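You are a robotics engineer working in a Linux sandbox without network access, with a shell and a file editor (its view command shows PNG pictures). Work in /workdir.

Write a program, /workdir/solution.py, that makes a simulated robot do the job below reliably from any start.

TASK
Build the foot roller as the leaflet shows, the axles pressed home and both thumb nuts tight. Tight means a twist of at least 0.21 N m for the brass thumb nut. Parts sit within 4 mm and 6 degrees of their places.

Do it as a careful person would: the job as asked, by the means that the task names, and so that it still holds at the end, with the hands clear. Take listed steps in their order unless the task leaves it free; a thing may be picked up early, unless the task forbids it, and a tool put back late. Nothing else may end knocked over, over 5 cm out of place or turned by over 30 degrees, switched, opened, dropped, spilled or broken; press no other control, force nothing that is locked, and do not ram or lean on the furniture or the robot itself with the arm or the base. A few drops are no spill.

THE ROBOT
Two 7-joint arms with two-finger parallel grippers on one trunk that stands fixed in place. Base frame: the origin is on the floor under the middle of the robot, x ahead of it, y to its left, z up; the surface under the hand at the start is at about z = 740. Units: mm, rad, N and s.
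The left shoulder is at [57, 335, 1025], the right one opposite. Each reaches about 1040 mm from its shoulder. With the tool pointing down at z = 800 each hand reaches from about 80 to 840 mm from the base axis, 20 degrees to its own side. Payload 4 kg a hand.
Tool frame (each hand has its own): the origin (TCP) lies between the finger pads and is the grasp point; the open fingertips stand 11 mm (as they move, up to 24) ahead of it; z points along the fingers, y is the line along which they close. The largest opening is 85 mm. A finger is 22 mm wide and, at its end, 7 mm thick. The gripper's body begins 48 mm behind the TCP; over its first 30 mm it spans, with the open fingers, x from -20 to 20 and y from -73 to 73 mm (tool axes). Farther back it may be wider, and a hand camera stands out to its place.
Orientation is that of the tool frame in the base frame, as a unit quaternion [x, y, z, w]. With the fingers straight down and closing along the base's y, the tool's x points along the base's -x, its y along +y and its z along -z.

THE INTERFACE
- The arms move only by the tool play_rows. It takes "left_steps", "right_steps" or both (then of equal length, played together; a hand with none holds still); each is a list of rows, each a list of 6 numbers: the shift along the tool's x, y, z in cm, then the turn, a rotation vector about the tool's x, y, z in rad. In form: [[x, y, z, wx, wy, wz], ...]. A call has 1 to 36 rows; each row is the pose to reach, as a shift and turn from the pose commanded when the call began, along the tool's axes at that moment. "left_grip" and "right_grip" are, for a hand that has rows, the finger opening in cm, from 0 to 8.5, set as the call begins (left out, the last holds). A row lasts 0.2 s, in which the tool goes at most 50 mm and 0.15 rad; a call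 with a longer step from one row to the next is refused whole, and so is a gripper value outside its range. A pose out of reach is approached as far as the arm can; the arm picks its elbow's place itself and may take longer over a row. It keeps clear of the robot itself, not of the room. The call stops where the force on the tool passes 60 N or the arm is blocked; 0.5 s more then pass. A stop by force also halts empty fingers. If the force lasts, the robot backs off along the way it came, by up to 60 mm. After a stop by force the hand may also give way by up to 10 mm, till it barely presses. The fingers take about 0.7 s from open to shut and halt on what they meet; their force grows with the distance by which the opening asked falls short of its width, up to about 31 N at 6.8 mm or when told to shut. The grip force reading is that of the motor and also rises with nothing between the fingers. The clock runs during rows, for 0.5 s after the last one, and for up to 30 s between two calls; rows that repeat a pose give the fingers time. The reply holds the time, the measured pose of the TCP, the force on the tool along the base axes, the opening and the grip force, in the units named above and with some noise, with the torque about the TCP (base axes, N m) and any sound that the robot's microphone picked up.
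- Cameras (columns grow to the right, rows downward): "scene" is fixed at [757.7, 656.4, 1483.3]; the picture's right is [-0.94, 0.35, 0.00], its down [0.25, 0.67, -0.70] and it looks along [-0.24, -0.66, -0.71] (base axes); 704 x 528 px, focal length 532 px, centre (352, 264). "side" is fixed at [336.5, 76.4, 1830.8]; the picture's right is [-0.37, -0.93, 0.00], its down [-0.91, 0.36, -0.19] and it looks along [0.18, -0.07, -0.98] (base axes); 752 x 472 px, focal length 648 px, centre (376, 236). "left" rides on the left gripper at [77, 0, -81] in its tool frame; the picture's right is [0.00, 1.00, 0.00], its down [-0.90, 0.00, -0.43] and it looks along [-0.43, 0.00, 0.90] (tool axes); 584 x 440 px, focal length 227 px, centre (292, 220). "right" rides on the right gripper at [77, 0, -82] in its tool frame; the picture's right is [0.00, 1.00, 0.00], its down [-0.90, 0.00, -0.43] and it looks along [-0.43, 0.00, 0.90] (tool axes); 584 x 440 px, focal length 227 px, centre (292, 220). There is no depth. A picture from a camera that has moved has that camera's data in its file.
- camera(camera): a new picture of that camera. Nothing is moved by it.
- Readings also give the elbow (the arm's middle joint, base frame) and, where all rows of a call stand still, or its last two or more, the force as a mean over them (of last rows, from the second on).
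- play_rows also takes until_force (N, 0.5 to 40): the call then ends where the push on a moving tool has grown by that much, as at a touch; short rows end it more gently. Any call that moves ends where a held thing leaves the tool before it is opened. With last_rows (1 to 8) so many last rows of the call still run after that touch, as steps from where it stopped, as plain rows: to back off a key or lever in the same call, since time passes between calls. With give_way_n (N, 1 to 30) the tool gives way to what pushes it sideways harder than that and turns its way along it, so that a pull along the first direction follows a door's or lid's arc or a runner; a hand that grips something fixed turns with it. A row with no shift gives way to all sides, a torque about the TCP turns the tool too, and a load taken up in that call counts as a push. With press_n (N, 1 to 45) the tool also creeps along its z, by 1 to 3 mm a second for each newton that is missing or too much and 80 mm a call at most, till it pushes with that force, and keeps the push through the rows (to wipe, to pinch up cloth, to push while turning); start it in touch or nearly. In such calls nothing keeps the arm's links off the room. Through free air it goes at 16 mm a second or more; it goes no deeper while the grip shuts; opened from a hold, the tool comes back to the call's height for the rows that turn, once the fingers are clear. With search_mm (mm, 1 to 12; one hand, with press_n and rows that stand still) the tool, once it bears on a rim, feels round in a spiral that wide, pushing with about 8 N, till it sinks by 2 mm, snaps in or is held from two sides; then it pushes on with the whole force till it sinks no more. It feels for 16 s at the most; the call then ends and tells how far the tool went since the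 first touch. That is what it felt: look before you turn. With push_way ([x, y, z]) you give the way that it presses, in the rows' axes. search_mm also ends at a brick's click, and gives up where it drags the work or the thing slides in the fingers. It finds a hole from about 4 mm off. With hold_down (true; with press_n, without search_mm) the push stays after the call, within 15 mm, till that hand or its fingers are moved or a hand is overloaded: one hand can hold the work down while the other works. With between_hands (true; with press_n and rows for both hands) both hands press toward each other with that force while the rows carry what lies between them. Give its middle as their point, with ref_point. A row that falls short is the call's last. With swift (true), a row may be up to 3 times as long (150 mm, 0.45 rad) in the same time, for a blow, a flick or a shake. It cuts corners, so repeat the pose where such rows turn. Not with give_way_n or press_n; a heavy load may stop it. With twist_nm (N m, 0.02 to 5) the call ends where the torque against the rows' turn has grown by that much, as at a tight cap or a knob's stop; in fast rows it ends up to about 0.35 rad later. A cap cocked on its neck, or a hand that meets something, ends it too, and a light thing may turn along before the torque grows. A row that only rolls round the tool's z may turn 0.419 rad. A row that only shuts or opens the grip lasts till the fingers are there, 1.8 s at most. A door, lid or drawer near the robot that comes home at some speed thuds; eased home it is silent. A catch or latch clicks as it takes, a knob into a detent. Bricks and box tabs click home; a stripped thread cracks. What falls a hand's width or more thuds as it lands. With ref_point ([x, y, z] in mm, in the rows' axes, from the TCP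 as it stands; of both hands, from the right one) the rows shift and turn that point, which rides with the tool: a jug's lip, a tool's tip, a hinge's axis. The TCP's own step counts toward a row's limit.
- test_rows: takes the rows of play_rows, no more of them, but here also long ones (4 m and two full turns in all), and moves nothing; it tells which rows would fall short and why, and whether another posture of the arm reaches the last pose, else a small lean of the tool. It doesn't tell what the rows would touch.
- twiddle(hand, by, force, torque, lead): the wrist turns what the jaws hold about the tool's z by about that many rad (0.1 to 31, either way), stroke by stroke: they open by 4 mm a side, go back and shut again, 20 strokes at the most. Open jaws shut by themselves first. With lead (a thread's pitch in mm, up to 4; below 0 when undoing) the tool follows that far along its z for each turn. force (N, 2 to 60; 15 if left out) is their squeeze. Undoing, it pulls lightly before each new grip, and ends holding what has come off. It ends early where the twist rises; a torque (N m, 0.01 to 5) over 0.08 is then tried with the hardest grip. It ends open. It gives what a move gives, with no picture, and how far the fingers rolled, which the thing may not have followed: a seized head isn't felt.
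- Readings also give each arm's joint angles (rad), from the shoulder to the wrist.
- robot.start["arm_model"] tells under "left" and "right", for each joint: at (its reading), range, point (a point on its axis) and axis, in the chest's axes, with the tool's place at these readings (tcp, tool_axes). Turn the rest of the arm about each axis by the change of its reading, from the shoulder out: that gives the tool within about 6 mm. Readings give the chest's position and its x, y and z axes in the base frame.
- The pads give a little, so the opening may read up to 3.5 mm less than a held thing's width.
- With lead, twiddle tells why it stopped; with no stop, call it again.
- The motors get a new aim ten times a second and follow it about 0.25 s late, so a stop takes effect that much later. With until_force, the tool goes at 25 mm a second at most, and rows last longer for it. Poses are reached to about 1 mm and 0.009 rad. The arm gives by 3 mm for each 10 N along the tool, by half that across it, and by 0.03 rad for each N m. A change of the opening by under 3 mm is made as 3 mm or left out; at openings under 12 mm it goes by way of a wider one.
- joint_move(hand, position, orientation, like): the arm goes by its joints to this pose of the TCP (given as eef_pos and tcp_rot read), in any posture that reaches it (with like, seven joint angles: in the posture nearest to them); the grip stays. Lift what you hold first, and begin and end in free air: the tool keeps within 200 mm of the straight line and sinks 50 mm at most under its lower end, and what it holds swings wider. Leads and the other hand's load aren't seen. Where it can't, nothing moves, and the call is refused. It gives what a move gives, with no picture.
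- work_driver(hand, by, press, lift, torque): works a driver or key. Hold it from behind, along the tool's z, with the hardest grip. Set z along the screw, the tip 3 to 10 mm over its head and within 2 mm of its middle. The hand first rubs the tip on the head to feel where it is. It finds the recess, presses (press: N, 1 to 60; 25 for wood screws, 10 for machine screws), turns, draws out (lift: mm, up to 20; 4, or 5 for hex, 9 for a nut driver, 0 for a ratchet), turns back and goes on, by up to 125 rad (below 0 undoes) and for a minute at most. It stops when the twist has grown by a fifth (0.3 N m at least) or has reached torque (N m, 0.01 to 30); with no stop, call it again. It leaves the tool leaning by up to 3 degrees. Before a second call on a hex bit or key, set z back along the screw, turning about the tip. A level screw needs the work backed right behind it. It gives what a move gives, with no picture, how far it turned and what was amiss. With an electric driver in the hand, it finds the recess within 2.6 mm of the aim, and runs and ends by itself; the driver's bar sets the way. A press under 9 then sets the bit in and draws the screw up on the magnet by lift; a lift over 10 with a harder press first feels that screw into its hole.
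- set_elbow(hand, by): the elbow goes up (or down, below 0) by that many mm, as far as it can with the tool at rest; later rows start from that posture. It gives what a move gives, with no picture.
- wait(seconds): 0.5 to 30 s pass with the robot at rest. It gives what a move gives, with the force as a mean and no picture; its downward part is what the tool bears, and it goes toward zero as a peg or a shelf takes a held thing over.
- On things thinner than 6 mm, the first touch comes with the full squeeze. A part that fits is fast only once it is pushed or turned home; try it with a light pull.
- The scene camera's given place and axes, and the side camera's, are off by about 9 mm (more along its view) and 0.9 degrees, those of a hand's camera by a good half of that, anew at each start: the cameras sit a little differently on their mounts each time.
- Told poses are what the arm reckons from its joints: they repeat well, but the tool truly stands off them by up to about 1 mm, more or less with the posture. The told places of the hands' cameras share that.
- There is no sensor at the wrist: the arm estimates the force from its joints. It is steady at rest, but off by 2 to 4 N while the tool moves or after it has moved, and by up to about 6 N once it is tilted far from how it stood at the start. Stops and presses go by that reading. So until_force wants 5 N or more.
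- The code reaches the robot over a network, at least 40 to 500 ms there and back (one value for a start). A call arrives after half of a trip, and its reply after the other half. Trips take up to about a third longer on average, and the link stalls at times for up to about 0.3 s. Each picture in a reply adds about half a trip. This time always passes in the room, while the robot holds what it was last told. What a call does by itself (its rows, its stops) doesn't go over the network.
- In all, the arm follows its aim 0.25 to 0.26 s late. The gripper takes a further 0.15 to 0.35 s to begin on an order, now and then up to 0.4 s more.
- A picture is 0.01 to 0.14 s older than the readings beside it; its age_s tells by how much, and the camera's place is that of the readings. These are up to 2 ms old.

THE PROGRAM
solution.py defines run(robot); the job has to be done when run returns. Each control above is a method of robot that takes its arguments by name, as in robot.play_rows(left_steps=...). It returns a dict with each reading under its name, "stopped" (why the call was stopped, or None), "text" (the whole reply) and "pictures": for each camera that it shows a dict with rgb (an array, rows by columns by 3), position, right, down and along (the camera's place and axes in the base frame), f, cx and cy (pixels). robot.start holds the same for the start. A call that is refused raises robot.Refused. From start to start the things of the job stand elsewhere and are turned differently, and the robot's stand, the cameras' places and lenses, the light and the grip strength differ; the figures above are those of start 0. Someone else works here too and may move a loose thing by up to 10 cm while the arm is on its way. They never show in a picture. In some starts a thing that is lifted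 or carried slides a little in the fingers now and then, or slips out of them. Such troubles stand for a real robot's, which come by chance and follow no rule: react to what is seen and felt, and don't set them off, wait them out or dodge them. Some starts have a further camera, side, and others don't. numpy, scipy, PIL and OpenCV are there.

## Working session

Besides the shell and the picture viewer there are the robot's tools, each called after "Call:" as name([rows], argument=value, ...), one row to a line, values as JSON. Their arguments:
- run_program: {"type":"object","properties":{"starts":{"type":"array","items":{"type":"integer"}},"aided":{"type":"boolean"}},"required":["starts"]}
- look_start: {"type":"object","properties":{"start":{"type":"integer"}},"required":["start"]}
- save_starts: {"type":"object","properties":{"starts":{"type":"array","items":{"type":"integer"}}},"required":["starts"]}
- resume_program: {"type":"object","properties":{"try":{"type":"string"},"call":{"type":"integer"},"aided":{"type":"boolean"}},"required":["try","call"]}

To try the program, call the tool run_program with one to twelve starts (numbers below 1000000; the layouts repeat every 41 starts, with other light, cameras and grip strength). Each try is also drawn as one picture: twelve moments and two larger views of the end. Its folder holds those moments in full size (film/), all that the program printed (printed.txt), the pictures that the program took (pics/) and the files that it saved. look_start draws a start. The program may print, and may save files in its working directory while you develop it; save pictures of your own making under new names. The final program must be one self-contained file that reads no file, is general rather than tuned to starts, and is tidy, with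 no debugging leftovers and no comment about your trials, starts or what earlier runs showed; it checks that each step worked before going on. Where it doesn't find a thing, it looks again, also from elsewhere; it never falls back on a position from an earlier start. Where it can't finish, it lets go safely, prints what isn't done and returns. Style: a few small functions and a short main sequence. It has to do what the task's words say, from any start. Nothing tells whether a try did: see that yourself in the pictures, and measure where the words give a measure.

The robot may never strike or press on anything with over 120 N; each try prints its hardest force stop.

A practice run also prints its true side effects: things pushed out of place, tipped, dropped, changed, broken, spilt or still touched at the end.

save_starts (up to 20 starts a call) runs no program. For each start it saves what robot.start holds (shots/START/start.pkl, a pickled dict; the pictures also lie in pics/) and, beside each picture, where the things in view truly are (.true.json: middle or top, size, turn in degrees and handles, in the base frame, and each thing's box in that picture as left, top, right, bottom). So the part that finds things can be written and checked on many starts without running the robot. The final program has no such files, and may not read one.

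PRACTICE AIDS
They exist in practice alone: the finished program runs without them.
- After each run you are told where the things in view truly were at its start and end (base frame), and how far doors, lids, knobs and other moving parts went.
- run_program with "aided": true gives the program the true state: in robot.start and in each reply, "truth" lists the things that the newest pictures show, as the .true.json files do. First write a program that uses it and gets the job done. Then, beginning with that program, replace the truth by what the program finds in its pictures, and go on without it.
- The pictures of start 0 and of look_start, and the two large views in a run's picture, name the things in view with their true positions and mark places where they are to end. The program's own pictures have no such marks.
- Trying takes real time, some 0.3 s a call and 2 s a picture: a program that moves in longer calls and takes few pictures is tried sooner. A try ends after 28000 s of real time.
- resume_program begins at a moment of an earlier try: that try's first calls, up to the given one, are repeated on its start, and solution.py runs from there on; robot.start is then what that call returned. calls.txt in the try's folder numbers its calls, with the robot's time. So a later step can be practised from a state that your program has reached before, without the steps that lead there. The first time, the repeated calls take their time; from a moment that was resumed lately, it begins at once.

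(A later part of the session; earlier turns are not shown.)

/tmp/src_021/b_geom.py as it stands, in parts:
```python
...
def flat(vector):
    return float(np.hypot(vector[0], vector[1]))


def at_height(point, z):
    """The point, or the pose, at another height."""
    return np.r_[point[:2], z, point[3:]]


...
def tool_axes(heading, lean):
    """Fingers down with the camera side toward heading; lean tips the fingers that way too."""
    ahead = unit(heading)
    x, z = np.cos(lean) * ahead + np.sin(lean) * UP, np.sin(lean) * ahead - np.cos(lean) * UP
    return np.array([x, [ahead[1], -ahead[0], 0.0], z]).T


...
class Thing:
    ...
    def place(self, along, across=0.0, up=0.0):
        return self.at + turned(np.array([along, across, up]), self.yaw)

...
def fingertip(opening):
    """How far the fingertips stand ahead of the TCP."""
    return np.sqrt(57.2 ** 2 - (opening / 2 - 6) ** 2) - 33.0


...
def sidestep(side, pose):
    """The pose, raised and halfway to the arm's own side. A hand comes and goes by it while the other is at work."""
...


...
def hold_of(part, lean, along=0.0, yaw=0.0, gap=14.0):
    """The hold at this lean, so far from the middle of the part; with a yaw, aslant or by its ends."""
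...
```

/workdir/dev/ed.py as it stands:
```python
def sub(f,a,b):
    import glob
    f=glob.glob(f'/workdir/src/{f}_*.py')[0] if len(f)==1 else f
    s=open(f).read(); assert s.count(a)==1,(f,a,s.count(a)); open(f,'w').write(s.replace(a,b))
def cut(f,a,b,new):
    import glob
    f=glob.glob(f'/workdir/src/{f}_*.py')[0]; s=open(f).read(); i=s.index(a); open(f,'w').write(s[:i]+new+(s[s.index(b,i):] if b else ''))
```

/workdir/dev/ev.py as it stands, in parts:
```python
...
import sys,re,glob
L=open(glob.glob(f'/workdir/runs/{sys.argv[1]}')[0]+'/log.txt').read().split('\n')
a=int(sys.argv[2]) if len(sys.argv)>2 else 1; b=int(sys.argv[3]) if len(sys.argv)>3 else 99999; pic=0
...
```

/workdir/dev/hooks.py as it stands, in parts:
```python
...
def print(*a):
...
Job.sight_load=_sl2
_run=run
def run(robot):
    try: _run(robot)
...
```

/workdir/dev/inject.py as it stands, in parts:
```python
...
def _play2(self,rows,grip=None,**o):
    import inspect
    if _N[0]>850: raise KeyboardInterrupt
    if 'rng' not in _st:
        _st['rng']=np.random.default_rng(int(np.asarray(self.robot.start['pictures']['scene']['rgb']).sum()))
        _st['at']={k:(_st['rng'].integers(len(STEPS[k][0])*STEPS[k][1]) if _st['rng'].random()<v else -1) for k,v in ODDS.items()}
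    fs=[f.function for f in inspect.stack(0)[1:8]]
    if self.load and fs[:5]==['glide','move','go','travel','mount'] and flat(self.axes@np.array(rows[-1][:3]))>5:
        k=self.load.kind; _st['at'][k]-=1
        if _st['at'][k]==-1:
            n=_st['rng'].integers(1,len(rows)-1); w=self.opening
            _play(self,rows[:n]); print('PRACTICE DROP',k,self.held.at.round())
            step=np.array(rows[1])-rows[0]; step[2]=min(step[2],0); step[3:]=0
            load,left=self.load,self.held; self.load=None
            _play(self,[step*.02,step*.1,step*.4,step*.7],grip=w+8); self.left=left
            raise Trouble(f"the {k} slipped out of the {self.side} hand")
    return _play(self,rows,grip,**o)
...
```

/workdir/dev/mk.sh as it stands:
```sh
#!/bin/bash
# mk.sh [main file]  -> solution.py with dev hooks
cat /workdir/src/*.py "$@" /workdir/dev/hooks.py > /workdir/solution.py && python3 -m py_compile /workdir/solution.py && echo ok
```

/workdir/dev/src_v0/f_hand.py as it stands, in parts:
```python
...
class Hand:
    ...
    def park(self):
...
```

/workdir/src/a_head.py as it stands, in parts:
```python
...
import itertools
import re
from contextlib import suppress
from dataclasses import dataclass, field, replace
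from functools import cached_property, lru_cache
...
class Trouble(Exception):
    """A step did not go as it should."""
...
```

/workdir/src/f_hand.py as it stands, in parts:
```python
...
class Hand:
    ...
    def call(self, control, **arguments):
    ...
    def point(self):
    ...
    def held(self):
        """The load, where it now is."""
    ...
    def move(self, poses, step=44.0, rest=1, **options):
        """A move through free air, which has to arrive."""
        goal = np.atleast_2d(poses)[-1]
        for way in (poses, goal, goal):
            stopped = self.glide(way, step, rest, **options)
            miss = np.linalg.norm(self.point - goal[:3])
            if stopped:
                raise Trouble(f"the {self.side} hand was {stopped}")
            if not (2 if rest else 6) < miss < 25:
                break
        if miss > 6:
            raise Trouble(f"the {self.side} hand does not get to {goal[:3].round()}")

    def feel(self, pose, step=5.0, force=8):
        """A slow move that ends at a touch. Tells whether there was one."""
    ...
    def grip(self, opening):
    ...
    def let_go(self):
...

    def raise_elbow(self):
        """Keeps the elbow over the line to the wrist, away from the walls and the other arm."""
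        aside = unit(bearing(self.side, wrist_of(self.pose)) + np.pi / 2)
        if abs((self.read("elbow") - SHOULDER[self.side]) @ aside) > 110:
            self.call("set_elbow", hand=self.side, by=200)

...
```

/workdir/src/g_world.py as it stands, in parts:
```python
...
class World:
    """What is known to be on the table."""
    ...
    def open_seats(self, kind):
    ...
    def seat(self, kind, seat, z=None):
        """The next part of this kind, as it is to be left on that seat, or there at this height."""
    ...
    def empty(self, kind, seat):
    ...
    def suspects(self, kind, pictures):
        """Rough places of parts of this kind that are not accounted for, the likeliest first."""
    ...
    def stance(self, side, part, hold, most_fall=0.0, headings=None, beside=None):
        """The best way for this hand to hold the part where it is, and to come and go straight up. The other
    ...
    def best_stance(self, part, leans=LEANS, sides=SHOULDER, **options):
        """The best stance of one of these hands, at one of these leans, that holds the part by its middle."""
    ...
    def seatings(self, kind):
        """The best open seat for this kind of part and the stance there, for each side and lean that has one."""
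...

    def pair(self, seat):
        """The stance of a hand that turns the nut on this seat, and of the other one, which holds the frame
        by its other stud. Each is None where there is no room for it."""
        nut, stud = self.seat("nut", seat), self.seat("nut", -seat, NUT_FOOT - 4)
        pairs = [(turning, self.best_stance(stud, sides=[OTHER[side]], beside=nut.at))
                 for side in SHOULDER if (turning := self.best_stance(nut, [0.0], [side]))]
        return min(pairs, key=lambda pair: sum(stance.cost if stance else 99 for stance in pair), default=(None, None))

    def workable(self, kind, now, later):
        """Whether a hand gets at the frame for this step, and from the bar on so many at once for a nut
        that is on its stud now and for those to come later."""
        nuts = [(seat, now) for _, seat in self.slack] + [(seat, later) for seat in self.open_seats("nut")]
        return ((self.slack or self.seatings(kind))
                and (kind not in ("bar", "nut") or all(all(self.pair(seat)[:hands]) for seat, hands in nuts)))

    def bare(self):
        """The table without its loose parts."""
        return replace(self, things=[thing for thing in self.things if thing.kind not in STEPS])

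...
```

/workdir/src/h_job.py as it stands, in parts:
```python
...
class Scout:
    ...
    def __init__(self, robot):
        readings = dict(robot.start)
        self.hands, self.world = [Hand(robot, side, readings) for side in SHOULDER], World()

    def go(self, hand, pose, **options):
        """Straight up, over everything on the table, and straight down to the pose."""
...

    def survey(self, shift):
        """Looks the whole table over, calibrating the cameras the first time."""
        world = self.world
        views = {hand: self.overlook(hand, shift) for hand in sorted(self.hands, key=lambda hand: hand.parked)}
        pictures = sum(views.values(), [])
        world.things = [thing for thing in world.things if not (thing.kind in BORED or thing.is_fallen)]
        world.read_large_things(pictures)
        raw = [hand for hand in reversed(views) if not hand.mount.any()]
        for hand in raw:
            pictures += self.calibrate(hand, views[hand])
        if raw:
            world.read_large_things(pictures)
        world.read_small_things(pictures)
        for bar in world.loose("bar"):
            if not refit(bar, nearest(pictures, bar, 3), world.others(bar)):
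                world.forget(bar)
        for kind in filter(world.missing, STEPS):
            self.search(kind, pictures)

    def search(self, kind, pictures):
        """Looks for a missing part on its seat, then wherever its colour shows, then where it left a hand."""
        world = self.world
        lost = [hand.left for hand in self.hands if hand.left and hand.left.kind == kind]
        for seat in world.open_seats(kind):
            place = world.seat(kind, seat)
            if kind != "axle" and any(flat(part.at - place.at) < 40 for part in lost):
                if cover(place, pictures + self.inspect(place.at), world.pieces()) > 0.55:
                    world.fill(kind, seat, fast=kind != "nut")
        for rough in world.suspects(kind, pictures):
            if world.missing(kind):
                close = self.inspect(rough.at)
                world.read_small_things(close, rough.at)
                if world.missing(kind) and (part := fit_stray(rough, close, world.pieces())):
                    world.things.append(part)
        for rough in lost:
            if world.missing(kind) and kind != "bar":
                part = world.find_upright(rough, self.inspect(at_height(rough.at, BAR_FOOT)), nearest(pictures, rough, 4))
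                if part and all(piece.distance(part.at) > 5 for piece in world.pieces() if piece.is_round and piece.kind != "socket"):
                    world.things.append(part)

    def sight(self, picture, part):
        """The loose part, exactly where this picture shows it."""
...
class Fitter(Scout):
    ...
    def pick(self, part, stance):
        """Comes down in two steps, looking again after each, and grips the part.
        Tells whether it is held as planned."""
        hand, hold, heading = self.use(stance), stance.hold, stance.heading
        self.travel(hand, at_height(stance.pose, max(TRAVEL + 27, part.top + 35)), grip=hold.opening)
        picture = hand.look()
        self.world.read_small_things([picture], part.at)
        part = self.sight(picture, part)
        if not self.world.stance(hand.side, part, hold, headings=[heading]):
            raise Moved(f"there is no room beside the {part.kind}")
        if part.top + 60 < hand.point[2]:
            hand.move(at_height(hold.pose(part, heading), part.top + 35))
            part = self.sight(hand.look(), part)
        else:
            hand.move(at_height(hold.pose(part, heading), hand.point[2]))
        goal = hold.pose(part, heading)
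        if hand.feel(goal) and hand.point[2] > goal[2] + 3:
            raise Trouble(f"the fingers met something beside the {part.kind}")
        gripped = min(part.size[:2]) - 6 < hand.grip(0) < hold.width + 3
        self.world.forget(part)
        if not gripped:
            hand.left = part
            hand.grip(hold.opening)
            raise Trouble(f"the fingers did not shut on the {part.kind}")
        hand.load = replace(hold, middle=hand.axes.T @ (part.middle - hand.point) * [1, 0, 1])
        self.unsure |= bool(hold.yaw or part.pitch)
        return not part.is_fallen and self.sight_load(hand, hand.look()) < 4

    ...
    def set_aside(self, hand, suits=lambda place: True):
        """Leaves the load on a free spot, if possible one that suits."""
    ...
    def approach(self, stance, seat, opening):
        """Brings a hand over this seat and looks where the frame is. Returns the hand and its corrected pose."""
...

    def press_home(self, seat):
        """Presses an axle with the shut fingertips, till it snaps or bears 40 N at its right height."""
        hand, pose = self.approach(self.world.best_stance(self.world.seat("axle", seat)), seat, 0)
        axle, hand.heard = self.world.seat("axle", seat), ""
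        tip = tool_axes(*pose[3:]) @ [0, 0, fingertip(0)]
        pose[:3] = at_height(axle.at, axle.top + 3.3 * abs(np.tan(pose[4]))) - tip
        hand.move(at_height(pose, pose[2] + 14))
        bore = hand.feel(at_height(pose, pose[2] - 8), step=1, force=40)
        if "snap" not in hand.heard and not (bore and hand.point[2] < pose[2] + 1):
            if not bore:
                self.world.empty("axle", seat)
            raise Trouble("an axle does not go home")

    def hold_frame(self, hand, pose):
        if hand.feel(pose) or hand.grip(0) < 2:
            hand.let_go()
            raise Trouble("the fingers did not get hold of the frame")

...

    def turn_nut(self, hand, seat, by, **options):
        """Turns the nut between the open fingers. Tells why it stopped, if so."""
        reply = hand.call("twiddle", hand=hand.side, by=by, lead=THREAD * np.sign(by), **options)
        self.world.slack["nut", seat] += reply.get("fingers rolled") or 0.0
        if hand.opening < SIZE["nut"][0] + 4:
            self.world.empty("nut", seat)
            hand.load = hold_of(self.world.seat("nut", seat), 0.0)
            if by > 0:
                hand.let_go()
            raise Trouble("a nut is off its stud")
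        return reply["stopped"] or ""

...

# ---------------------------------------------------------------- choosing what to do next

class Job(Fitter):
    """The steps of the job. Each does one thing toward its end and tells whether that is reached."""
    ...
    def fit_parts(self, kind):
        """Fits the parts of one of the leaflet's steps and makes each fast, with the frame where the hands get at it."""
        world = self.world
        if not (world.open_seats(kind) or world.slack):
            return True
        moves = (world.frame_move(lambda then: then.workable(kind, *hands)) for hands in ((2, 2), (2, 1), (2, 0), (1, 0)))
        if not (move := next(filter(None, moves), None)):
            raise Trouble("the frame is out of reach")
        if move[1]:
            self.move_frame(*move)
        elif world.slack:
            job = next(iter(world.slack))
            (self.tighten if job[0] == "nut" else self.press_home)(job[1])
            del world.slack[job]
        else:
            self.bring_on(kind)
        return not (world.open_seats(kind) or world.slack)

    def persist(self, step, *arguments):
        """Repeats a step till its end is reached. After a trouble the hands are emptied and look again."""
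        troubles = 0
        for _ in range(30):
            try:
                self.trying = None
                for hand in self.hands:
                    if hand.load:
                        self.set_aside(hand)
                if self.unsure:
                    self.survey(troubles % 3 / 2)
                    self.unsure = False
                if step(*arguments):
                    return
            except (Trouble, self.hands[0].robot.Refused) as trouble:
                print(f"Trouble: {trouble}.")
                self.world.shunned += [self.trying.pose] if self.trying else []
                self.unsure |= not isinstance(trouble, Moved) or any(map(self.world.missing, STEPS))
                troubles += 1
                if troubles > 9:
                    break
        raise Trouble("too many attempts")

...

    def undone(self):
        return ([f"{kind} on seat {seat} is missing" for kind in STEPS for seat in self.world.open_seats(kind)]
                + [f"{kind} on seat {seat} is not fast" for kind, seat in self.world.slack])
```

View /workdir/runs/022_start14/film.png

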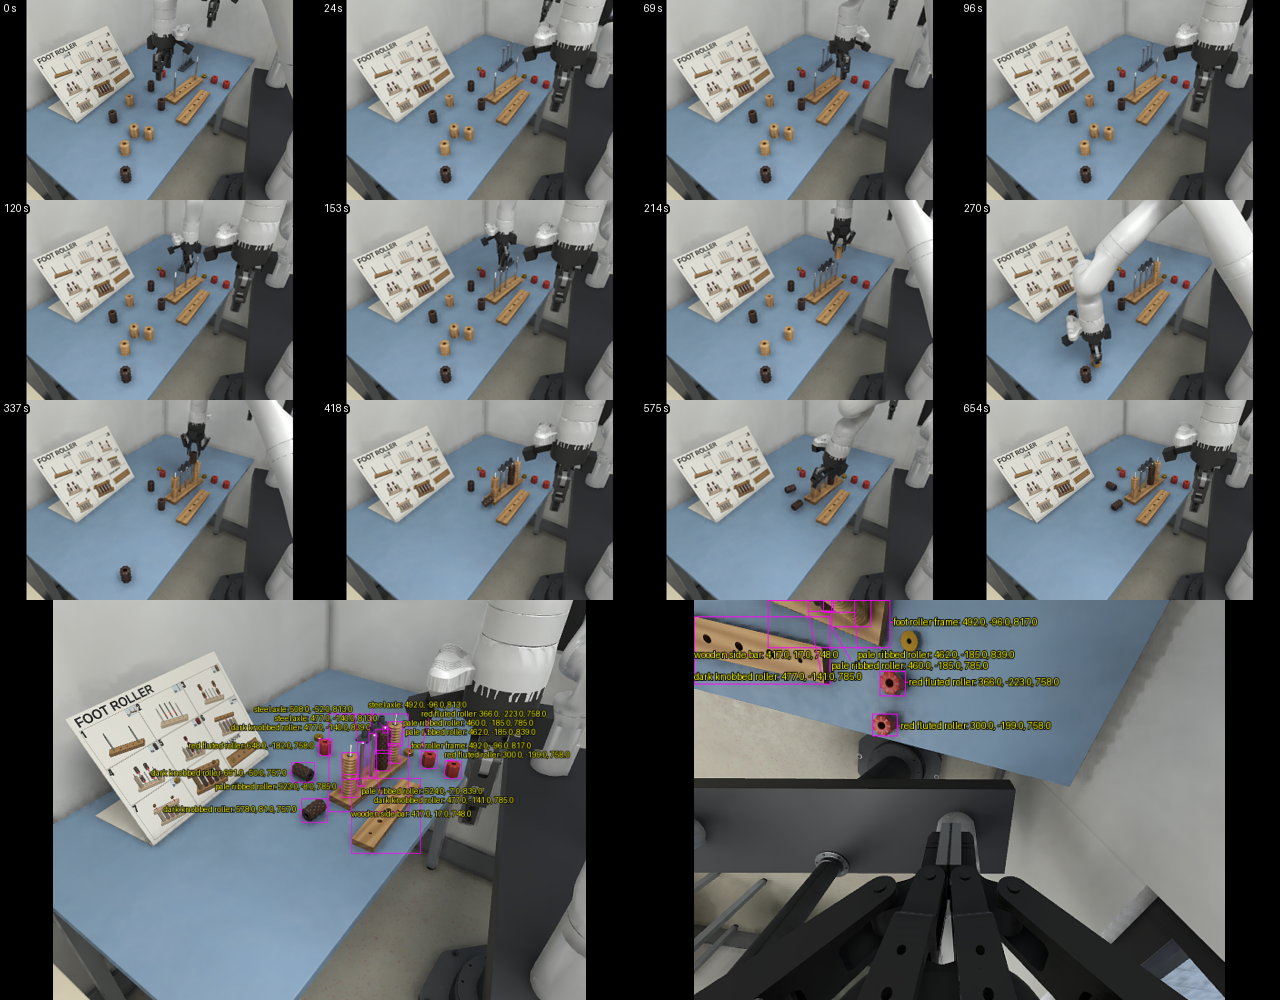

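```bash
cd /workdir && grep -H "SL bar" runs/02[012]_*/log.txt | sed 's/runs\///; s/\/log.txt//' | cut -c1-130 | grep "True"; grep -H "shifted" runs/02[012]_*/printed.txt; for s in 9 24 19; do python3 dev/tr.py 022_start$s "side bar" 0; done
```

```text
020_start1:405 look #113 SL bar carried=True 0.60 dz0.0
020_start13:355 look #94 SL bar carried=True 0.48 dz0.0
020_start28:345 look #89 SL bar carried=True 0.45 dz0.0
020_start38:342 look #89 SL bar carried=True 0.22 dz0.0
021_start2:752 look #226 SL bar carried=True 0.19 dz0.0
021_start31:631 look #202 SL bar carried=True 0.30 dz0.0
021_start37:474 look #132 SL bar carried=True 0.24 dz0.0
022_start10:418 look #117 SL bar carried=True 0.35 dz0.0
022_start16:541 look #156 SL bar carried=True 0.49 dz0.0
022_start17:732 look #221 SL bar carried=True 0.41 dz0.0
022_start18:557 look #157 SL bar carried=True 0.42 dz0.0
022_start19:547 look #156 SL bar carried=True inf dz0.0  ## Trouble: the bar has shifted in the fingers.
022_start19:590 look #171 SL bar carried=True 0.22 dz0.0
022_start22:845 look #255 SL bar carried=True 0.07 dz0.0
022_start24:543 look #151 SL bar carried=True inf dz0.0  ## Trouble: the bar has shifted in the fingers.
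022_start24:587 look #165 SL bar carried=True 0.30 dz0.0
022_start27:571 look #166 SL bar carried=True 0.57 dz0.0
022_start29:502 look #140 SL bar carried=True 0.13 dz0.0
022_start30:703 look #202 SL bar carried=True 0.30 dz0.0
022_start9:590 look #170 SL bar carried=True inf dz0.0  ## Trouble: the bar has shifted in the fingers.
022_start9:635 look #185 SL bar carried=True 0.51 dz0.0
runs/022_start19/printed.txt:[547] Trouble: the bar has shifted in the fingers.
runs/022_start24/printed.txt:[543] Trouble: the bar has shifted in the fingers.
runs/022_start9/printed.txt:[590] Trouble: the bar has shifted in the fingers.
#0 c7 look_from 427 -49 748 0 -92 | #170 c590 mount 551 -201 923 0 -99 | #171 c598 look_from 462 -155 748 0 -100 | #185 c635 mount 551 -203 923 0 81 | #186 c643 pick 551 -203 875 0 80 | 
#0 c8 look_from 377 32 748 0 -90 | #151 c543 mount 580 -96 918 0 7 | #152 c551 look_from 583 12 748 0 7 | #165 c587 mount 581 -98 924 0 -172 | #166 c598 pick 580 -97 875 0 -173 | 
#0 c6 look_from 393 -63 748 0 -92 | #156 c547 mount 506 34 917 0 -82 | #157 c555 look_from 415 -12 748 0 -82 | #171 c590 mount 506 35 923 0 -81 | #172 c598 pick 506 33 875 0 -82 | 
```

```bash
cd /workdir && grep -H "feel/press_home" runs/*/log.txt | sed -E 's/runs\///; s/\/log.txt//; s/ T\[[^]]*\]//; s/_play2\///g' | cut -c1-250 | tail -12; grep -H "until_force': 40" runs/022_*/log.txt | sed -E 's/runs\///; s/\/log.txt//; s/ T\[[^]]*\]//; s/_play2\///g; s/stopped in row.*heard/../' | cut -c1-220 | tail -8; cat dev/mock.py; cat dev/m2.sh dev/m40.sh
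```

```text
022_start29:79 t156.4 l feel/mount {'until_force': 40} p[711.5, 90.1, 873.7] h-0.361 l0.468 F[-8.2, -0.1, 20.2] o9.8 g27.0 {'heard': 'snap'} q[0.3, 0.8, -0.1, 1.4, 0.1, 0.5, -0.1]
022_start29:101 t197.4 r feel/mount {'until_force': 40} p[666.7, 87.2, 872.3] h0.617 l0.312 F[-5.4, -4.6, 18.7] o9.8 g26.8 {'heard': 'snap'} q[0.7, 1.0, 0.2, 0.9, -0.2, 0.9, 0.1]
022_start30:64 t130.9 r feel/mount {'until_force': 40} p[663.3, -225.6, 869.9] h0.180 l0.000 F[-6.6, -3.1, 23.0] o9.9 g39.0 {'heard': 'snap'} q[0.2, 0.9, 0.1, 1.1, -0.1, 1.2, 0.1]
022_start30:126 t228.5 r feel/mount {'until_force': 40} p[709.3, -231.2, 872.8] h-0.367 l0.151 F[-6.4, -1.7, 20.7] o9.7 g39.6 {'heard': 'snap'} q[0.4, 0.9, 0.5, 1.1, -0.3, 1.1, -0.3]
022_start30:145 t257.1 r feel/mount {'until_force': 40} p[753.0, -238.3, 872.7] h0.140 l0.316 F[-5.9, -1.6, 17.1] o9.7 g39.6 {'heard': 'snap'} q[0.2, 0.9, 0.2, 1.2, -0.2, 0.8, 0.1]
022_start9:63 t118.9 r feel/mount {'until_force': 40} p[531.4, -311.4, 869.2] h0.048 l0.010 F[-7.8, 0.2, 29.8] o9.6 g40.2 {'heard': 'snap'} q[0.0, 0.6, -0.0, 1.7, 0.0, 0.9, -0.0]
022_start9:81 t148.4 r feel/mount {'until_force': 40} p[539.5, -265.2, 867.9] h0.666 l0.001 F[-6.5, -0.9, 26.5] o9.9 g40.1 {'heard': 'snap'} q[0.0, 0.6, -0.2, 1.6, 0.1, 0.9, 0.4]
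022_start9:196 t332.3 r feel/mount {'until_force': 40} p[522.5, -357.9, 869.5] h-1.096 l0.007 F[-7.7, 1.8, 25.6] o9.9 g39.5 {'heard': 'snap'} q[-0.3, 0.6, -0.3, 1.7, 0.2, 0.9, -1.2]
"""kinematic mock: checks the planner over the true layouts.  mock.py [-d PROB] [-s SEED] starts"""
import sys; sys.path.insert(0,'/workdir/dev')
from off import *
import off, time, io, contextlib, argparse
KIND={'foot roller frame':'frame','wooden side bar':'bar','pale ribbed roller':'pale','dark knobbed roller':'dark','red fluted roller':'red','brass thumb nut':'nut'}
class Refused(Exception): pass
class Robot:
    Refused=Refused
    def __init__(s):
        s.p={'left':np.array([415.,196,1085]),'right':np.array([415.,-200,1085])}
        s.R={k:tool_axes(np.pi,0) for k in s.p}; s.h={'left':-np.pi,'right':np.pi}; s.o={k:85. for k in s.p}; s.t=0; s.n=0; s.job=None; s.log=[]; s.drop=False; s.fallen=[]
        s.start=s.reply()
    def reply(s,**k):
        r=dict(stopped=None,clock=s.t); r.update(k)
        for d in s.p:
            r[d+'_eef_pos']=s.p[d].copy(); r[d+'_tcp_rot']=Rotation.from_matrix(s.R[d]).as_quat(); r[d+'_opening']=s.o[d]
            r[d+'_joint angles']=[0]*6+[(s.h[d]-bearing(d,s.p[d]))*(-1 if d=='left' else 1)]; r[d+'_elbow']=SHOULDER[d]+UP*400
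        return r
    def play_rows(s,**k):
        d='left' if 'left_steps' in k else 'right'; rows=np.array(k[d+'_steps']); assert len(rows)<=36,len(rows)
        p0,R0=s.p[d].copy(),s.R[d].copy(); s.n+=1; s.t+=1.0
        hand=[h for h in s.job.hands if h.side==d][0]
        if d+'_grip' in k:
            g=k[d+'_grip']*10; assert 0<=g<=85
            s.o[d]=g if g else s.width
        body=hand.body() if hand.load else gripper_points(round(s.o[d])); pieces=s.job.world.pieces()
        cut=s.rng.integers(len(rows)) if s.drop and hand.load and len(rows)>4 and 'until_force' not in k else -1
        for i,r in enumerate(rows):
            p=p0+R0@r[:3]*10; R=R0@Rotation.from_rotvec(r[3:]).as_matrix()
            step=np.linalg.norm(p-s.p[d]); assert step<=50,step
            assert Rotation.from_matrix(s.R[d].T@R).magnitude()<=0.15
            if flat(p-s.p[d])>4 and 'until_force' not in k:
                pts=(p+s.p[d])/2+body@R.T
                for q in pieces:
                    if q.distance(p)<330 and lifts(pts,[q],[3])[0]>0: s.log.append(f'HIT{d[0]}-{q.kind}{p.round()}')
            s.h[d]+=wrap(np.arctan2(R[0,1],-R[1,1])-s.h[d]); s.p[d],s.R[d]=p,R; s.t+=max(.2,step/25*('until_force' in k))
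            w=p-WRIST_TO_TCP*R[:,2]
            if np.linalg.norm(w-SHOULDER[d])>UPPER_ARM+FOREARM-3: s.log.append(f'far{d[0]}{p.round()}')
            if abs(s.h[d]-bearing(d,w))>2.95 and s.n>8: s.log.append(f'roll{d[0]}{s.h[d]-bearing(d,w):.2f}')
            if i==cut:
                s.drop=False; s.o[d]=0.; kind=hand.load.kind; w=s.job.world
                for _ in range(999):
                    t=Thing(kind,at_height(p,TABLE)+np.r_[s.rng.normal(0,45,2),0],s.rng.uniform(0,6.3),on_side(kind) if kind not in('bar','nut') else None)
                    if kind=='bar': t.yaw=hand.held.yaw+s.rng.normal(0,.2)
                    if w.inside[cell_of(t.at)]>25 and all(q.distance(t.points()).min()>0 for q in pieces+s.fallen): break
                fr=w.one('frame')
                if kind=='axle' and s.rng.random()<.25:
                    for _ in range(999):
                        t=Thing(kind,fr.place(s.rng.uniform(-110,110),s.rng.uniform(-25,25),18),s.rng.uniform(0,6.3) if s.rng.random()<.5 else fr.yaw+s.rng.normal(0,.2),on_side(kind))
                        if all(q.distance(t.points()).min()>0 for q in pieces if q.top>760): break
                elif t.is_lying:
                    way=unit(t.yaw+np.pi/2)*3
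                    for _ in range(s.rng.integers(50)):
                        u=replace(t,at=t.at+way)
                        if w.inside[cell_of(u.at)]>25 and all(q.distance(u.points()).min()>0 for q in pieces+s.fallen): t=u
                        else: break
                s.fallen.append(t); return s.reply(stopped='the held thing left the tool')
        if k.get('until_force')==6: s.p[d][2]+=12
        return s.reply(heard='snap' if k.get('until_force')==40 else None)
    def camera(s,camera): s.t+=.6; return s.reply()
    def twiddle(s,**k): s.t+=80; return s.reply(stopped='the twist at the wrist rose to the torque asked for' if 'torque' in k else None,**{'fingers rolled':k['by']})
    def set_elbow(s,**k): return s.reply()
def world_of(w,n):
    if os.path.exists(f'/workdir/dev/world{n}.pkl'):
        w.inside,T=pickle.load(open(f'/workdir/dev/world{n}.pkl','rb'))
        w.things=[Thing(k,at,yaw,size,parts=[Thing(a,b,size=c) for a,b,c in parts]) for k,at,yaw,size,parts in T]; return
    T=truth_of(n); w.things=[]
    for t in T:
        at=np.r_[t['centre'][:2],TABLE]; k=KIND.get(t['name'])
        if k: w.things.append(Thing(k,at,np.radians(t['yaw']) if k in('frame','bar') else 0))
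    ax=np.array([t['centre'] for t in T if 'axle' in t['name']]); c=ax.mean(0); d=max(ax-c,key=flat)
    w.things.append(Thing('holder',at_height(c,TABLE),np.arctan2(d[1],d[0]),parts=[Thing(kind,[seat*SOCKET_PITCH,0,up]) for seat in(-1,0,1) for kind,up in(('socket',0),('axle',6))]))
    w.one('frame').parts=[Thing('post',[s*PITCH,0,0]) for s in(-2,2)]
    pts=np.concatenate([t.corners() for t in w.things]); top=np.zeros(GRID.shape[:2],np.uint8)
    cv2.fillConvexPoly(top,cv2.convexHull(np.array([cell_of(p)[::-1] for p in pts],np.int32)),1); top=cv2.dilate(top,np.ones((60,70),np.uint8))
    w.inside=CELL*(cv2.distanceTransform(top,cv2.DIST_L2,5)-cv2.distanceTransform(1-top,cv2.DIST_L2,5))
    while len(w.loose('nut'))<2: w.things.append(next(w.free_spots(Thing('nut',[500,-250,TABLE]))))
def trial(n,prob,seed):
    rb=Robot(); rb.rng=np.random.default_rng(n+1000*seed); ev=[]
    class J(Job):
        def __init__(s,r): super().__init__(r); rb.job=s
        def survey(s,*a):
            for h in s.hands: s.overlook(h,0)
            if s.world.inside is None: world_of(s.world,n); s.world.read_small_things=lambda *a,**k:None
            for t in rb.fallen: s.inspect(t.at); s.world.things.append(t); ev.append('FELL')
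            rb.fallen=[]
        def sight(s,p,part): return part
        def sight_frame(s,*a): rb.width=35
        def sight_load(s,*a,**k): return 0
        def sight_seated(s,*a): pass
        def pick(s,part,st):
            hold=st.hold; rb.width=hold.width; ev.append(f'{st.side[0]}{part.kind[0]}'+'_'*part.is_lying+(f'~{hold.lean}' if hold.lean else '')+('E' if hold.yaw>1.5 else 'X')*bool(hold.yaw)+(f'?{st.cost-2*hold.lean**2:.1f}' if st.cost-2*hold.lean**2>1.2 else ''))
            r=super().pick(part,st); rb.drop=rb.rng.random()<prob and not part.is_lying; return r
        def put_down(s,place,st): ev.append(('UP' if st.pose[4]>.8 else 'DOWN')+place.kind[0]); super().put_down(place,st)
        def mount(s,seat,st): ev[-1]+=(f'v{st.fall:.0f}' if st.fall else '')+(f'!{st.cost:.1f}' if st.cost>1 else ''); super().mount(seat,st)
        def tighten(s,seat):
            t,h=s.world.pair(seat); ev.append(f'T{t.side[0]}'+(f'({h.pose[4]},{h.cost:.1f})' if h else '(ALONE)')); super().tighten(seat)
        def shove(s,parts):
            w=s.world; old=w.pushing; got=[]
            def pushing(side,part,shift):
                r=old(side,part,shift)
                if r: got.append(replace(part,at=part.at+shift)); ev.append(f'SHOVE{part.kind[0]}{flat(shift):.0f}')
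                return r
            w.pushing=pushing; rb.width=0.
            try: super().shove(parts)
            finally: del w.pushing
            rb.fallen+=got
        def lead_frame(s,seat,P):
            f=s.world.one('frame'); ev.append(f'SWING{P[-1].yaw-f.yaw:.1f}' if P[-1].yaw!=f.yaw else f'DRAG{flat(P[-1].at-f.at):.0f}')
            new=s.world.with_frame(P[-1]).things; super().lead_frame(seat,P); s.world.things=new
    G=run.__globals__; old=G['Job'],G['cover']; G['Job']=J; G['cover']=G['fit_bore']=lambda *a:1; look=Hand.look; Hand.look=lambda s:s.call('camera',camera=s.side) and None
    t0=time.time(); out=io.StringIO()
    try:
        with contextlib.redirect_stdout(out): run(rb)
    finally: G['Job'],G['cover']=old; Hand.look=look
    lines=[l for l in out.getvalue().split('\n') if l and not l.startswith('nut') and 'slipped' not in l and 'built' not in l]
    for t in rb.job.world.things:
        if t.kind in STEPS and t.is_lying or t.kind=='bar':
            q=sorted(rb.job.world.others(t),key=lambda q:q.distance(t.points()).min())[:2]
            lines.append(f"{t.kind}{t.at[:2].round()}y{wrap(t.yaw,np.pi):.1f} "+' '.join(f'{a.kind}{a.distance(t.points()).min():.0f}' for a in q))
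    if A.short: ev=[e for e in ev if e[0] not in 'lr' or '_' in e or '?' in e or '!' in e]
    print(n,f'cpu{time.time()-t0:.0f} sim{rb.t:.0f} n{rb.n}',' '.join(ev),[l[:70] for l in dict.fromkeys(lines)] or '',rb.log[:2] or '',flush=True)
    return rb
if __name__=='__main__':
    ap=argparse.ArgumentParser(); ap.add_argument('-d',type=float,default=0); ap.add_argument('-s',type=int,default=0); ap.add_argument('--short',action='store_true'); ap.add_argument('n',type=int,nargs='*'); A=ap.parse_args()
    for n in A.n or range(40): trial(n,A.d,A.s)
export OMP_NUM_THREADS=1; cd /workdir; (timeout 570 python3 dev/mock.py --short "$@" 0 1 2 6 9 11 > /tmp/a.txt 2>&1 &  timeout 570 python3 dev/mock.py --short "$@" 15 16 22 28 34 36 > /tmp/b.txt 2>&1; wait); cat /tmp/a.txt /tmp/b.txt | sed -e 's/FELL //g; s/~-0.45//g; s/Stopped after too many attempts.*seat -\?[0-9] is[^,]*//; s/Trouble: //g'
export OMP_NUM_THREADS=1; cd /workdir; (timeout 570 python3 dev/mock.py --short "$@" $(seq 0 19) > /tmp/a.txt 2>&1 & timeout 570 python3 dev/mock.py --short "$@" $(seq 20 39) > /tmp/b.txt 2>&1; wait); cat /tmp/a.txt /tmp/b.txt | sed -E 's/ cpu[0-9]+ sim[0-9]+ n[0-9]+//; s/ T[lr]\(-0.45,0.[0-9]\)//g' | cut -c1-300 | tr '\n' '|'
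```

```bash
cd /workdir && cp -r src dev/src_022 && python3 - <<'E'
import sys; sys.path.insert(0,'dev')
from ed import *
cut('h','    def press_home(self, seat):','    def hold_frame','''    def press_on(self, stance, seat, top, force):
        """Presses with the shut fingertips on a part whose top is to be at this height.
        Tells how much higher they come to rest."""
        hand, pose = self.approach(stance, seat, 0)
        end = at_height(self.world.one("frame").place(seat * PITCH), top + 3.3 * abs(np.tan(pose[4])))
        pose[:3], hand.heard = end - tool_axes(*pose[3:]) @ [0, 0, fingertip(0)], ""
        hand.move(at_height(pose, pose[2] + 14))
        hand.feel(at_height(pose, pose[2] - 15), step=1, force=force)
        return 0.0 if "snap" in hand.heard else hand.point[2] - pose[2]

    def press_home(self, seat):
        axle = self.world.seat("axle", seat)
        proud = self.press_on(self.world.best_stance(axle), seat, axle.top, 40)
        if proud < -8:
            self.world.empty("axle", seat)
        if not -8 <= proud < 1:
            raise Trouble("an axle does not go home")

''')
cut('h','    def turn_nut(self','\n\n# ---------------------------------------------------------------- choosing','''    @contextmanager
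    def steadied(self, stance):
        """Meanwhile the hand of this stance holds the frame, beside the other hand."""
        helper = self.use(stance)
        try:
            for pose in (sidestep(helper.side, stance.pose), at_height(stance.pose, TRAVEL + 27)):
                self.go(helper, pose, grip=stance.hold.opening)
            self.hold_frame(helper, stance.pose)
            yield
        finally:
            helper.let_go()
            self.go(helper, sidestep(helper.side, helper.pose), rest=0)
            self.park(helper)

    def reach_nut(self, seat):
        """Sets open fingers round the nut. Returns their hand and the stance in which the other can hold the frame."""
        hand, pose = self.approach(self.world.pair(seat)[0], seat, SIZE["nut"][0] + 12)
        holding = self.world.pair(seat, [hand.side])[1]
        if not holding or hand.feel(pose):
            raise Trouble("the hands have no room at the nut")
        return hand, holding

    def turn_nut(self, hand, seat, by, **options):
        """Turns the nut between the open fingers. Tells why it stopped, if so."""
        reply = hand.call("twiddle", hand=hand.side, by=by, lead=THREAD * np.sign(by), **options)
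        self.world.slack["nut", seat] += reply.get("fingers rolled") or 0.0
        if hand.opening > SIZE["nut"][0] + 4:
            return reply["stopped"] or ""
        if by < 0 and hand.opening > SIZE["nut"][0] - 4:
            hand.load = hold_of(self.world.seat("nut", seat), 0.0)
        if hand.load or 3 < hand.opening < SIZE["nut"][0] - 4:
            self.world.empty("nut", seat)
            raise Trouble("a nut is off its stud")
        hand.let_go()
        raise Trouble("the fingers have lost the nut")

    def run_down(self, hand, seat):
        """Turns the nut till the twist rises. The arm may miss that under a light grip, which soon slips,
        so strokes beyond the end of the thread get the hardest grip. Tells why it stopped, if so."""
        for _ in range(8):
            beyond = self.world.slack["nut", seat] > 1.15 * RUN_DOWN
            stopped = self.turn_nut(hand, seat, 31, torque=TORQUE, force=60 if beyond else 15)
            if stopped or (beyond and self.world.slack["nut", seat] > 1.6 * RUN_DOWN):
                return stopped
        raise Trouble("the fingers do not turn the nut")

    def tighten(self, seat):
        """Starts a nut on its thread, tightens it while the other hand holds the frame, and feels whether it is down
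        on the bar. A nut that is not, having jammed or missed the thread, is taken off again."""
        hand, holding = self.reach_nut(seat)
        hand.heard = ""
        if not self.world.slack["nut", seat]:
            self.turn_nut(hand, seat, RUN_DOWN / 4)
        with self.steadied(holding):
            stopped = self.run_down(hand, seat)
        slip = re.search(r"([\\d.]+) N m", stopped)
        if "crack" in hand.heard or (stopped and "torque asked" not in stopped and not (slip and float(slip[1]) >= LEAST_TORQUE)):
            raise Trouble(f"a nut does not get tight: {stopped}")
        if self.press_on(self.world.pair(seat, [hand.side])[0], seat, POST_TOP, 10) > 2.5:
            hand, holding = self.reach_nut(seat)
            with self.steadied(holding):
                any(self.turn_nut(hand, seat, -31, torque=2 * TORQUE) for _ in range(4))
            raise Trouble("a nut does not run down its thread")
''')
sub('a','from contextlib import suppress','from contextlib import contextmanager, suppress')
sub('g','def pair(self, seat):','def pair(self, seat, sides=SHOULDER):')
sub('g','for side in SHOULDER if (turning :=','for side in sides if (turning :=')
cut('g','    def workable','    def bare','''    def workable(self, kind, later):
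        """Whether a hand gets at the frame for this step, both at once at a nut that is on its stud,
        and from the bar on so many at the nuts to come later."""
        nuts = [(seat, 2) for _, seat in self.slack] + [(seat, later) for seat in self.open_seats("nut")]
        return ((self.slack or self.seatings(kind))
                and (kind not in ("bar", "nut") or all(all(self.pair(seat)[:hands]) for seat, hands in nuts)))

''')
sub('h','then.workable(kind, *hands)) for hands in ((2, 2), (2, 1), (2, 0), (1, 0)))','then.workable(kind, hands)) for hands in (2, 1, 0))')
# room check
sub('h','''        part = self.sight(picture, part)
        if not self.world.stance(hand.side, part, hold, headings=[heading]):
''','''        planned, room = replace(part), self.world.stance(hand.side, part, hold, headings=[heading])
        part = self.sight(picture, part)
        if not (room and flat(part.at - planned.at) < 5 or self.world.stance(hand.side, part, hold, headings=[heading])):
''')
# repeated stop
sub('f','''            if stopped:
                raise Trouble(f"the {self.side} hand was {stopped}")
            if not (2 if rest else 6) < miss < 25:
''','''            if stopped and "left the tool" not in stopped:
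                raise Trouble(f"the {self.side} hand was {stopped}")
            if not stopped and not (2 if rest else 6) < miss < 25:
''')
sub('f','''    def raise_elbow(self):''','''    def lay_down(self):
        """Lowers the load, if any, till it rests, and lets go."""
        if self.load:
            with suppress(Trouble):
                self.feel(at_height(self.pose, self.point[2] + TABLE - self.held.at[2]))
            self.let_go()

    def raise_elbow(self):''')
cut('h','    def persist','    def undone','''    def unload(self):
        for hand in self.hands:
            try:
                if hand.load:
                    self.set_aside(hand)
            finally:
                hand.lay_down()

    def persist(self, step, *arguments):
        """Repeats a step till its end is reached, or till it gets no further.
        After a trouble the hands are emptied and look again."""
        attempts = Counter()
        while attempts[len(self.undone())] < 24:
            attempts[len(self.undone())] += 1
            try:
                self.trying = None
                self.unload()
                if self.unsure:
                    self.survey(next(self.shifts))
                    self.unsure = False
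                if step(*arguments):
                    return
            except (Trouble, self.hands[0].robot.Refused) as trouble:
                print(f"Trouble: {trouble}.")
                self.world.shunned += [self.trying.pose] if self.trying else []
                self.unsure |= not isinstance(trouble, Moved) or any(map(self.world.missing, STEPS))
                attempts[len(self.undone())] += self.unsure
        raise Trouble("too many attempts")

    def withdraw(self):
        """Lays down whatever is still held and takes the hands away."""
        for hand in self.hands:
            try:
                hand.lay_down()
                self.park(hand)
            except (Trouble, hand.robot.Refused) as trouble:
                print(f"Trouble: {trouble}.")

''')
sub('h','''    def survey(self, shift):
        """Looks the whole table over, calibrating the cameras the first time."""
        world = self.world
''','''    def survey(self):
        """Looks the whole table over, each time from other places, and calibrates the cameras the first time."""
        world, shift = self.world, next(self.shifts)
''')
sub('h','self.survey(next(self.shifts))','self.survey()')
sub('h','''for side in SHOULDER], World()
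''','''for side in SHOULDER], World()
        self.shifts = itertools.cycle((0.0, 0.5, 1.0))
''')
E
grep -n "stopped" src/f_hand.py
```

```text
59:        if self.load and (self.opening < 0.5 * min(self.load.size) or "left the tool" in str(reply["stopped"])):
65:        """Goes through these poses in rows of this length. Tells why it was stopped, if so."""
72:            stopped = self.play(rows + rows[-1:] * (0 if len(ahead) else rest), **options)["stopped"]
73:            if stopped or np.linalg.norm(self.point - now[-1, :3]) > 25:
74:                return stopped
80:            stopped = self.glide(way, step, rest, **options)
82:            if stopped and "left the tool" not in stopped:
83:                raise Trouble(f"the {self.side} hand was {stopped}")
84:            if not stopped and not (2 if rest else 6) < miss < 25:
```

```bash
cd /workdir && python3 - <<'E'
import sys; sys.path.insert(0,'dev')
from ed import *
sub('f','''            if stopped and "left the tool" not in stopped:
''','''            if stopped:
''')
sub('f','if not stopped and not (2 if rest else 6) < miss < 25:','if not (2 if rest else 6) < miss < 25:')
sub('h','''        while attempts[len(self.undone())] < 24:
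            attempts[len(self.undone())] += 1
''','''        while attempts[(fitted := sum(map(self.world.count, STEPS)))] < 24:
            attempts[fitted] += 1
''')
sub('h','attempts[len(self.undone())] += self.unsure','attempts[fitted] += self.unsure')
sub('a','import re\n','import re\nfrom collections import Counter\n')
sub('h','''        lost = [hand.left for hand in self.hands if hand.left and hand.left.kind == kind]
        for seat in world.open_seats(kind):
            place = world.seat(kind, seat)
            if kind != "axle" and any(flat(part.at - place.at) < 40 for part in lost):
''','''        lost = [hand.left for hand in self.hands if hand.left and hand.left.kind == kind]
        hints = lost + world.suspects(kind, pictures) if lost else []
        for seat in world.open_seats(kind):
            place = world.seat(kind, seat)
            if kind != "axle" and any(flat(part.at - place.at) < 40 for part in hints):
''')
sub('dev/mock.py',"        if k.get('until_force')==6: s.p[d][2]+=12","        if k.get('until_force')==6: s.p[d][2]+=12\n        if k.get('until_force')==10: s.p[d][2]+=15")
sub('dev/hooks.py','_run=run\n','''_po=Job.press_on
def _po2(self,*a):
    v=_po(self,*a); print(f'proud {v:.1f}',{k:round(t,1) for k,t in self.world.slack.items()}); return v
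Job.press_on=_po2
_run=run
''')
E
bash dev/m40.sh
```

```text
0  |1 la~0.75!2.2 DRAG134 SWING0.2 DOWNn Tl(0.75,2.8) DOWNn Tl(0.75,5.6)  |2 DOWNn DRAG74 SWING0.2 Tr(0.75,3.0) rn?3.1 Tr(0.75,3.0)  |3 DOWNn  |4 DOWNn  |5 DOWNn  |6 DOWNn ln?3.0  |7  |8 rn?3.1  |9 DRAG114  |10 SWING-0.2 Tr(0.75,1.4) Tl(-0.3,1.9)  |11 Tl(-0.3,1.0)  |12 DOWNn  |13 DRAG34 rn?3.1  |14 rn?3.0  |15 DOWNb rn?3.0  |16 DRAG34 Tr(-0.3,1.6) DOWNn  |17 DOWNb SWING0.2  |18  |19  |20 ln?3.0  |21 Tr(-0.3,1.1)  |22 SWING0.2 Tr(0.6,1.5) DOWNn Tr(0.6,2.8)  |23 DOWNn  |24 DRAG34 Tr(0.6,1.6) Tr(0.75,3.1)  |25 DOWNn  |26 DOWNn DOWNn  |27 DRAG34 rn?3.1 Tl(-0.3,2.2) rn?3.1 Tr(-0.3,1.0)  |28 rp~0.75v18!1.3 DOWNd DRAG154 Tr(0.75,2.8) DRAG54 Tr(0.75,1.9)  |29 ra~0.3!1.2 DOWNb DRAG174 Tl(0.45,2.4) DOWNn Tl(0.6,1.5)  |30 DOWNn DOWNn DRAG254 Tr(0.6,1.5) Tr(0.75,3.2)  |31 ra~0.45!1.4 DOWNb DRAG154 Tl(0.75,3.2) DOWNn Tl(0.6,1.5)  |32  |33  |34 DOWNb  |35 DOWNn  |36 lp~0.6v37!1.2 DOWNp lp~0.6!1.0 DOWNb DRAG174 Tr(-0.3,1.9) Tl(-0.45,1.4)  |37 SWING0.5 Tr(-0.3,0.8) DOWNn ln?3.1  |38 rb~-0.3?2.9 DOWNb DOWNn  |39  |
```

```bash
cd /workdir && sed -i 's/_N\[0\]>850/_N[0]>880/' dev/inject.py && bash dev/mk.sh dev/inject.py && bash dev/m2.sh -d 0.12 | cut -c1-260
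```

```text
ok
0 cpu21 sim1190 n371 ra_ UPa DOWNd lp_ UPp Tr(-0.45,0.6) Tl(-0.45,0.6)  
1 cpu19 sim1456 n467 la~0.75!2.2 DOWNn SWING-0.2 ld_~0.75E DOWNd ld_ UPd lr_ UPr DRAG134 SWING0.4 DOWNn Tl(0.75,2.9) DOWNn ln?3.1 Tl(0.75,3.0)  
2 cpu19 sim1197 n374 lp_ UPp DOWNn DRAG74 SWING0.2 Tr(0.75,3.0) rn?3.1 Tr(0.75,3.0)  
6 cpu34 sim1248 n394 ld_ UPd DOWNn SWING0.2 Tr(-0.45,0.5) DOWNn Tl(-0.45,0.5)  
9 cpu21 sim1135 n343 rd~0.6v40!1.1 rd_ UPd DRAG114 Tr(-0.45,0.5) Tl(-0.45,0.5)  
11 cpu21 sim1093 n325 lp_ UPp Tr(-0.45,0.5) Tl(-0.3,1.0)  
15 cpu25 sim1310 n418 DOWNb la_~-0.3?2.3 DOWNa la_ UPa lp_ UPp ld_ UPd Tr(-0.45,0.5) rn?3.0 Tl(-0.45,0.6)  
16 cpu15 sim1181 n359 la_?1.4 UPa DRAG34 Tr(-0.3,1.6) DOWNn Tl(-0.45,0.6)  
22 cpu20 sim1465 n475 ra_?2.7 DOWNa ra_ UPa lp_ UPp rp_ UPp rp_ UPp SWING0.2 Tr(0.6,1.5) DOWNn Tr(0.6,2.8)  
28 cpu27 sim1433 n465 lp~0.75v67!1.6 lp_?1.4 UPp rd_~-0.3E DOWNd ld~0.45v56!1.1 ld_ UPd rr_ UPr DRAG154 Tr(0.75,2.8) DRAG54 Tr(0.75,1.9)  
34 cpu20 sim1322 n425 DOWNb rb?4.2 DOWNb rp_~-0.3X?2.9 DOWNp rp_~-0.6?1.4 UPp rd_ UPd Tr(-0.45,0.6) Tl(-0.45,0.5)  
36 cpu16 sim1113 n339 lp~0.6v37!1.2 DOWNp lp~0.6!1.0 DOWNb DRAG174 Tr(-0.3,1.9) Tl(-0.45,1.4)  
```

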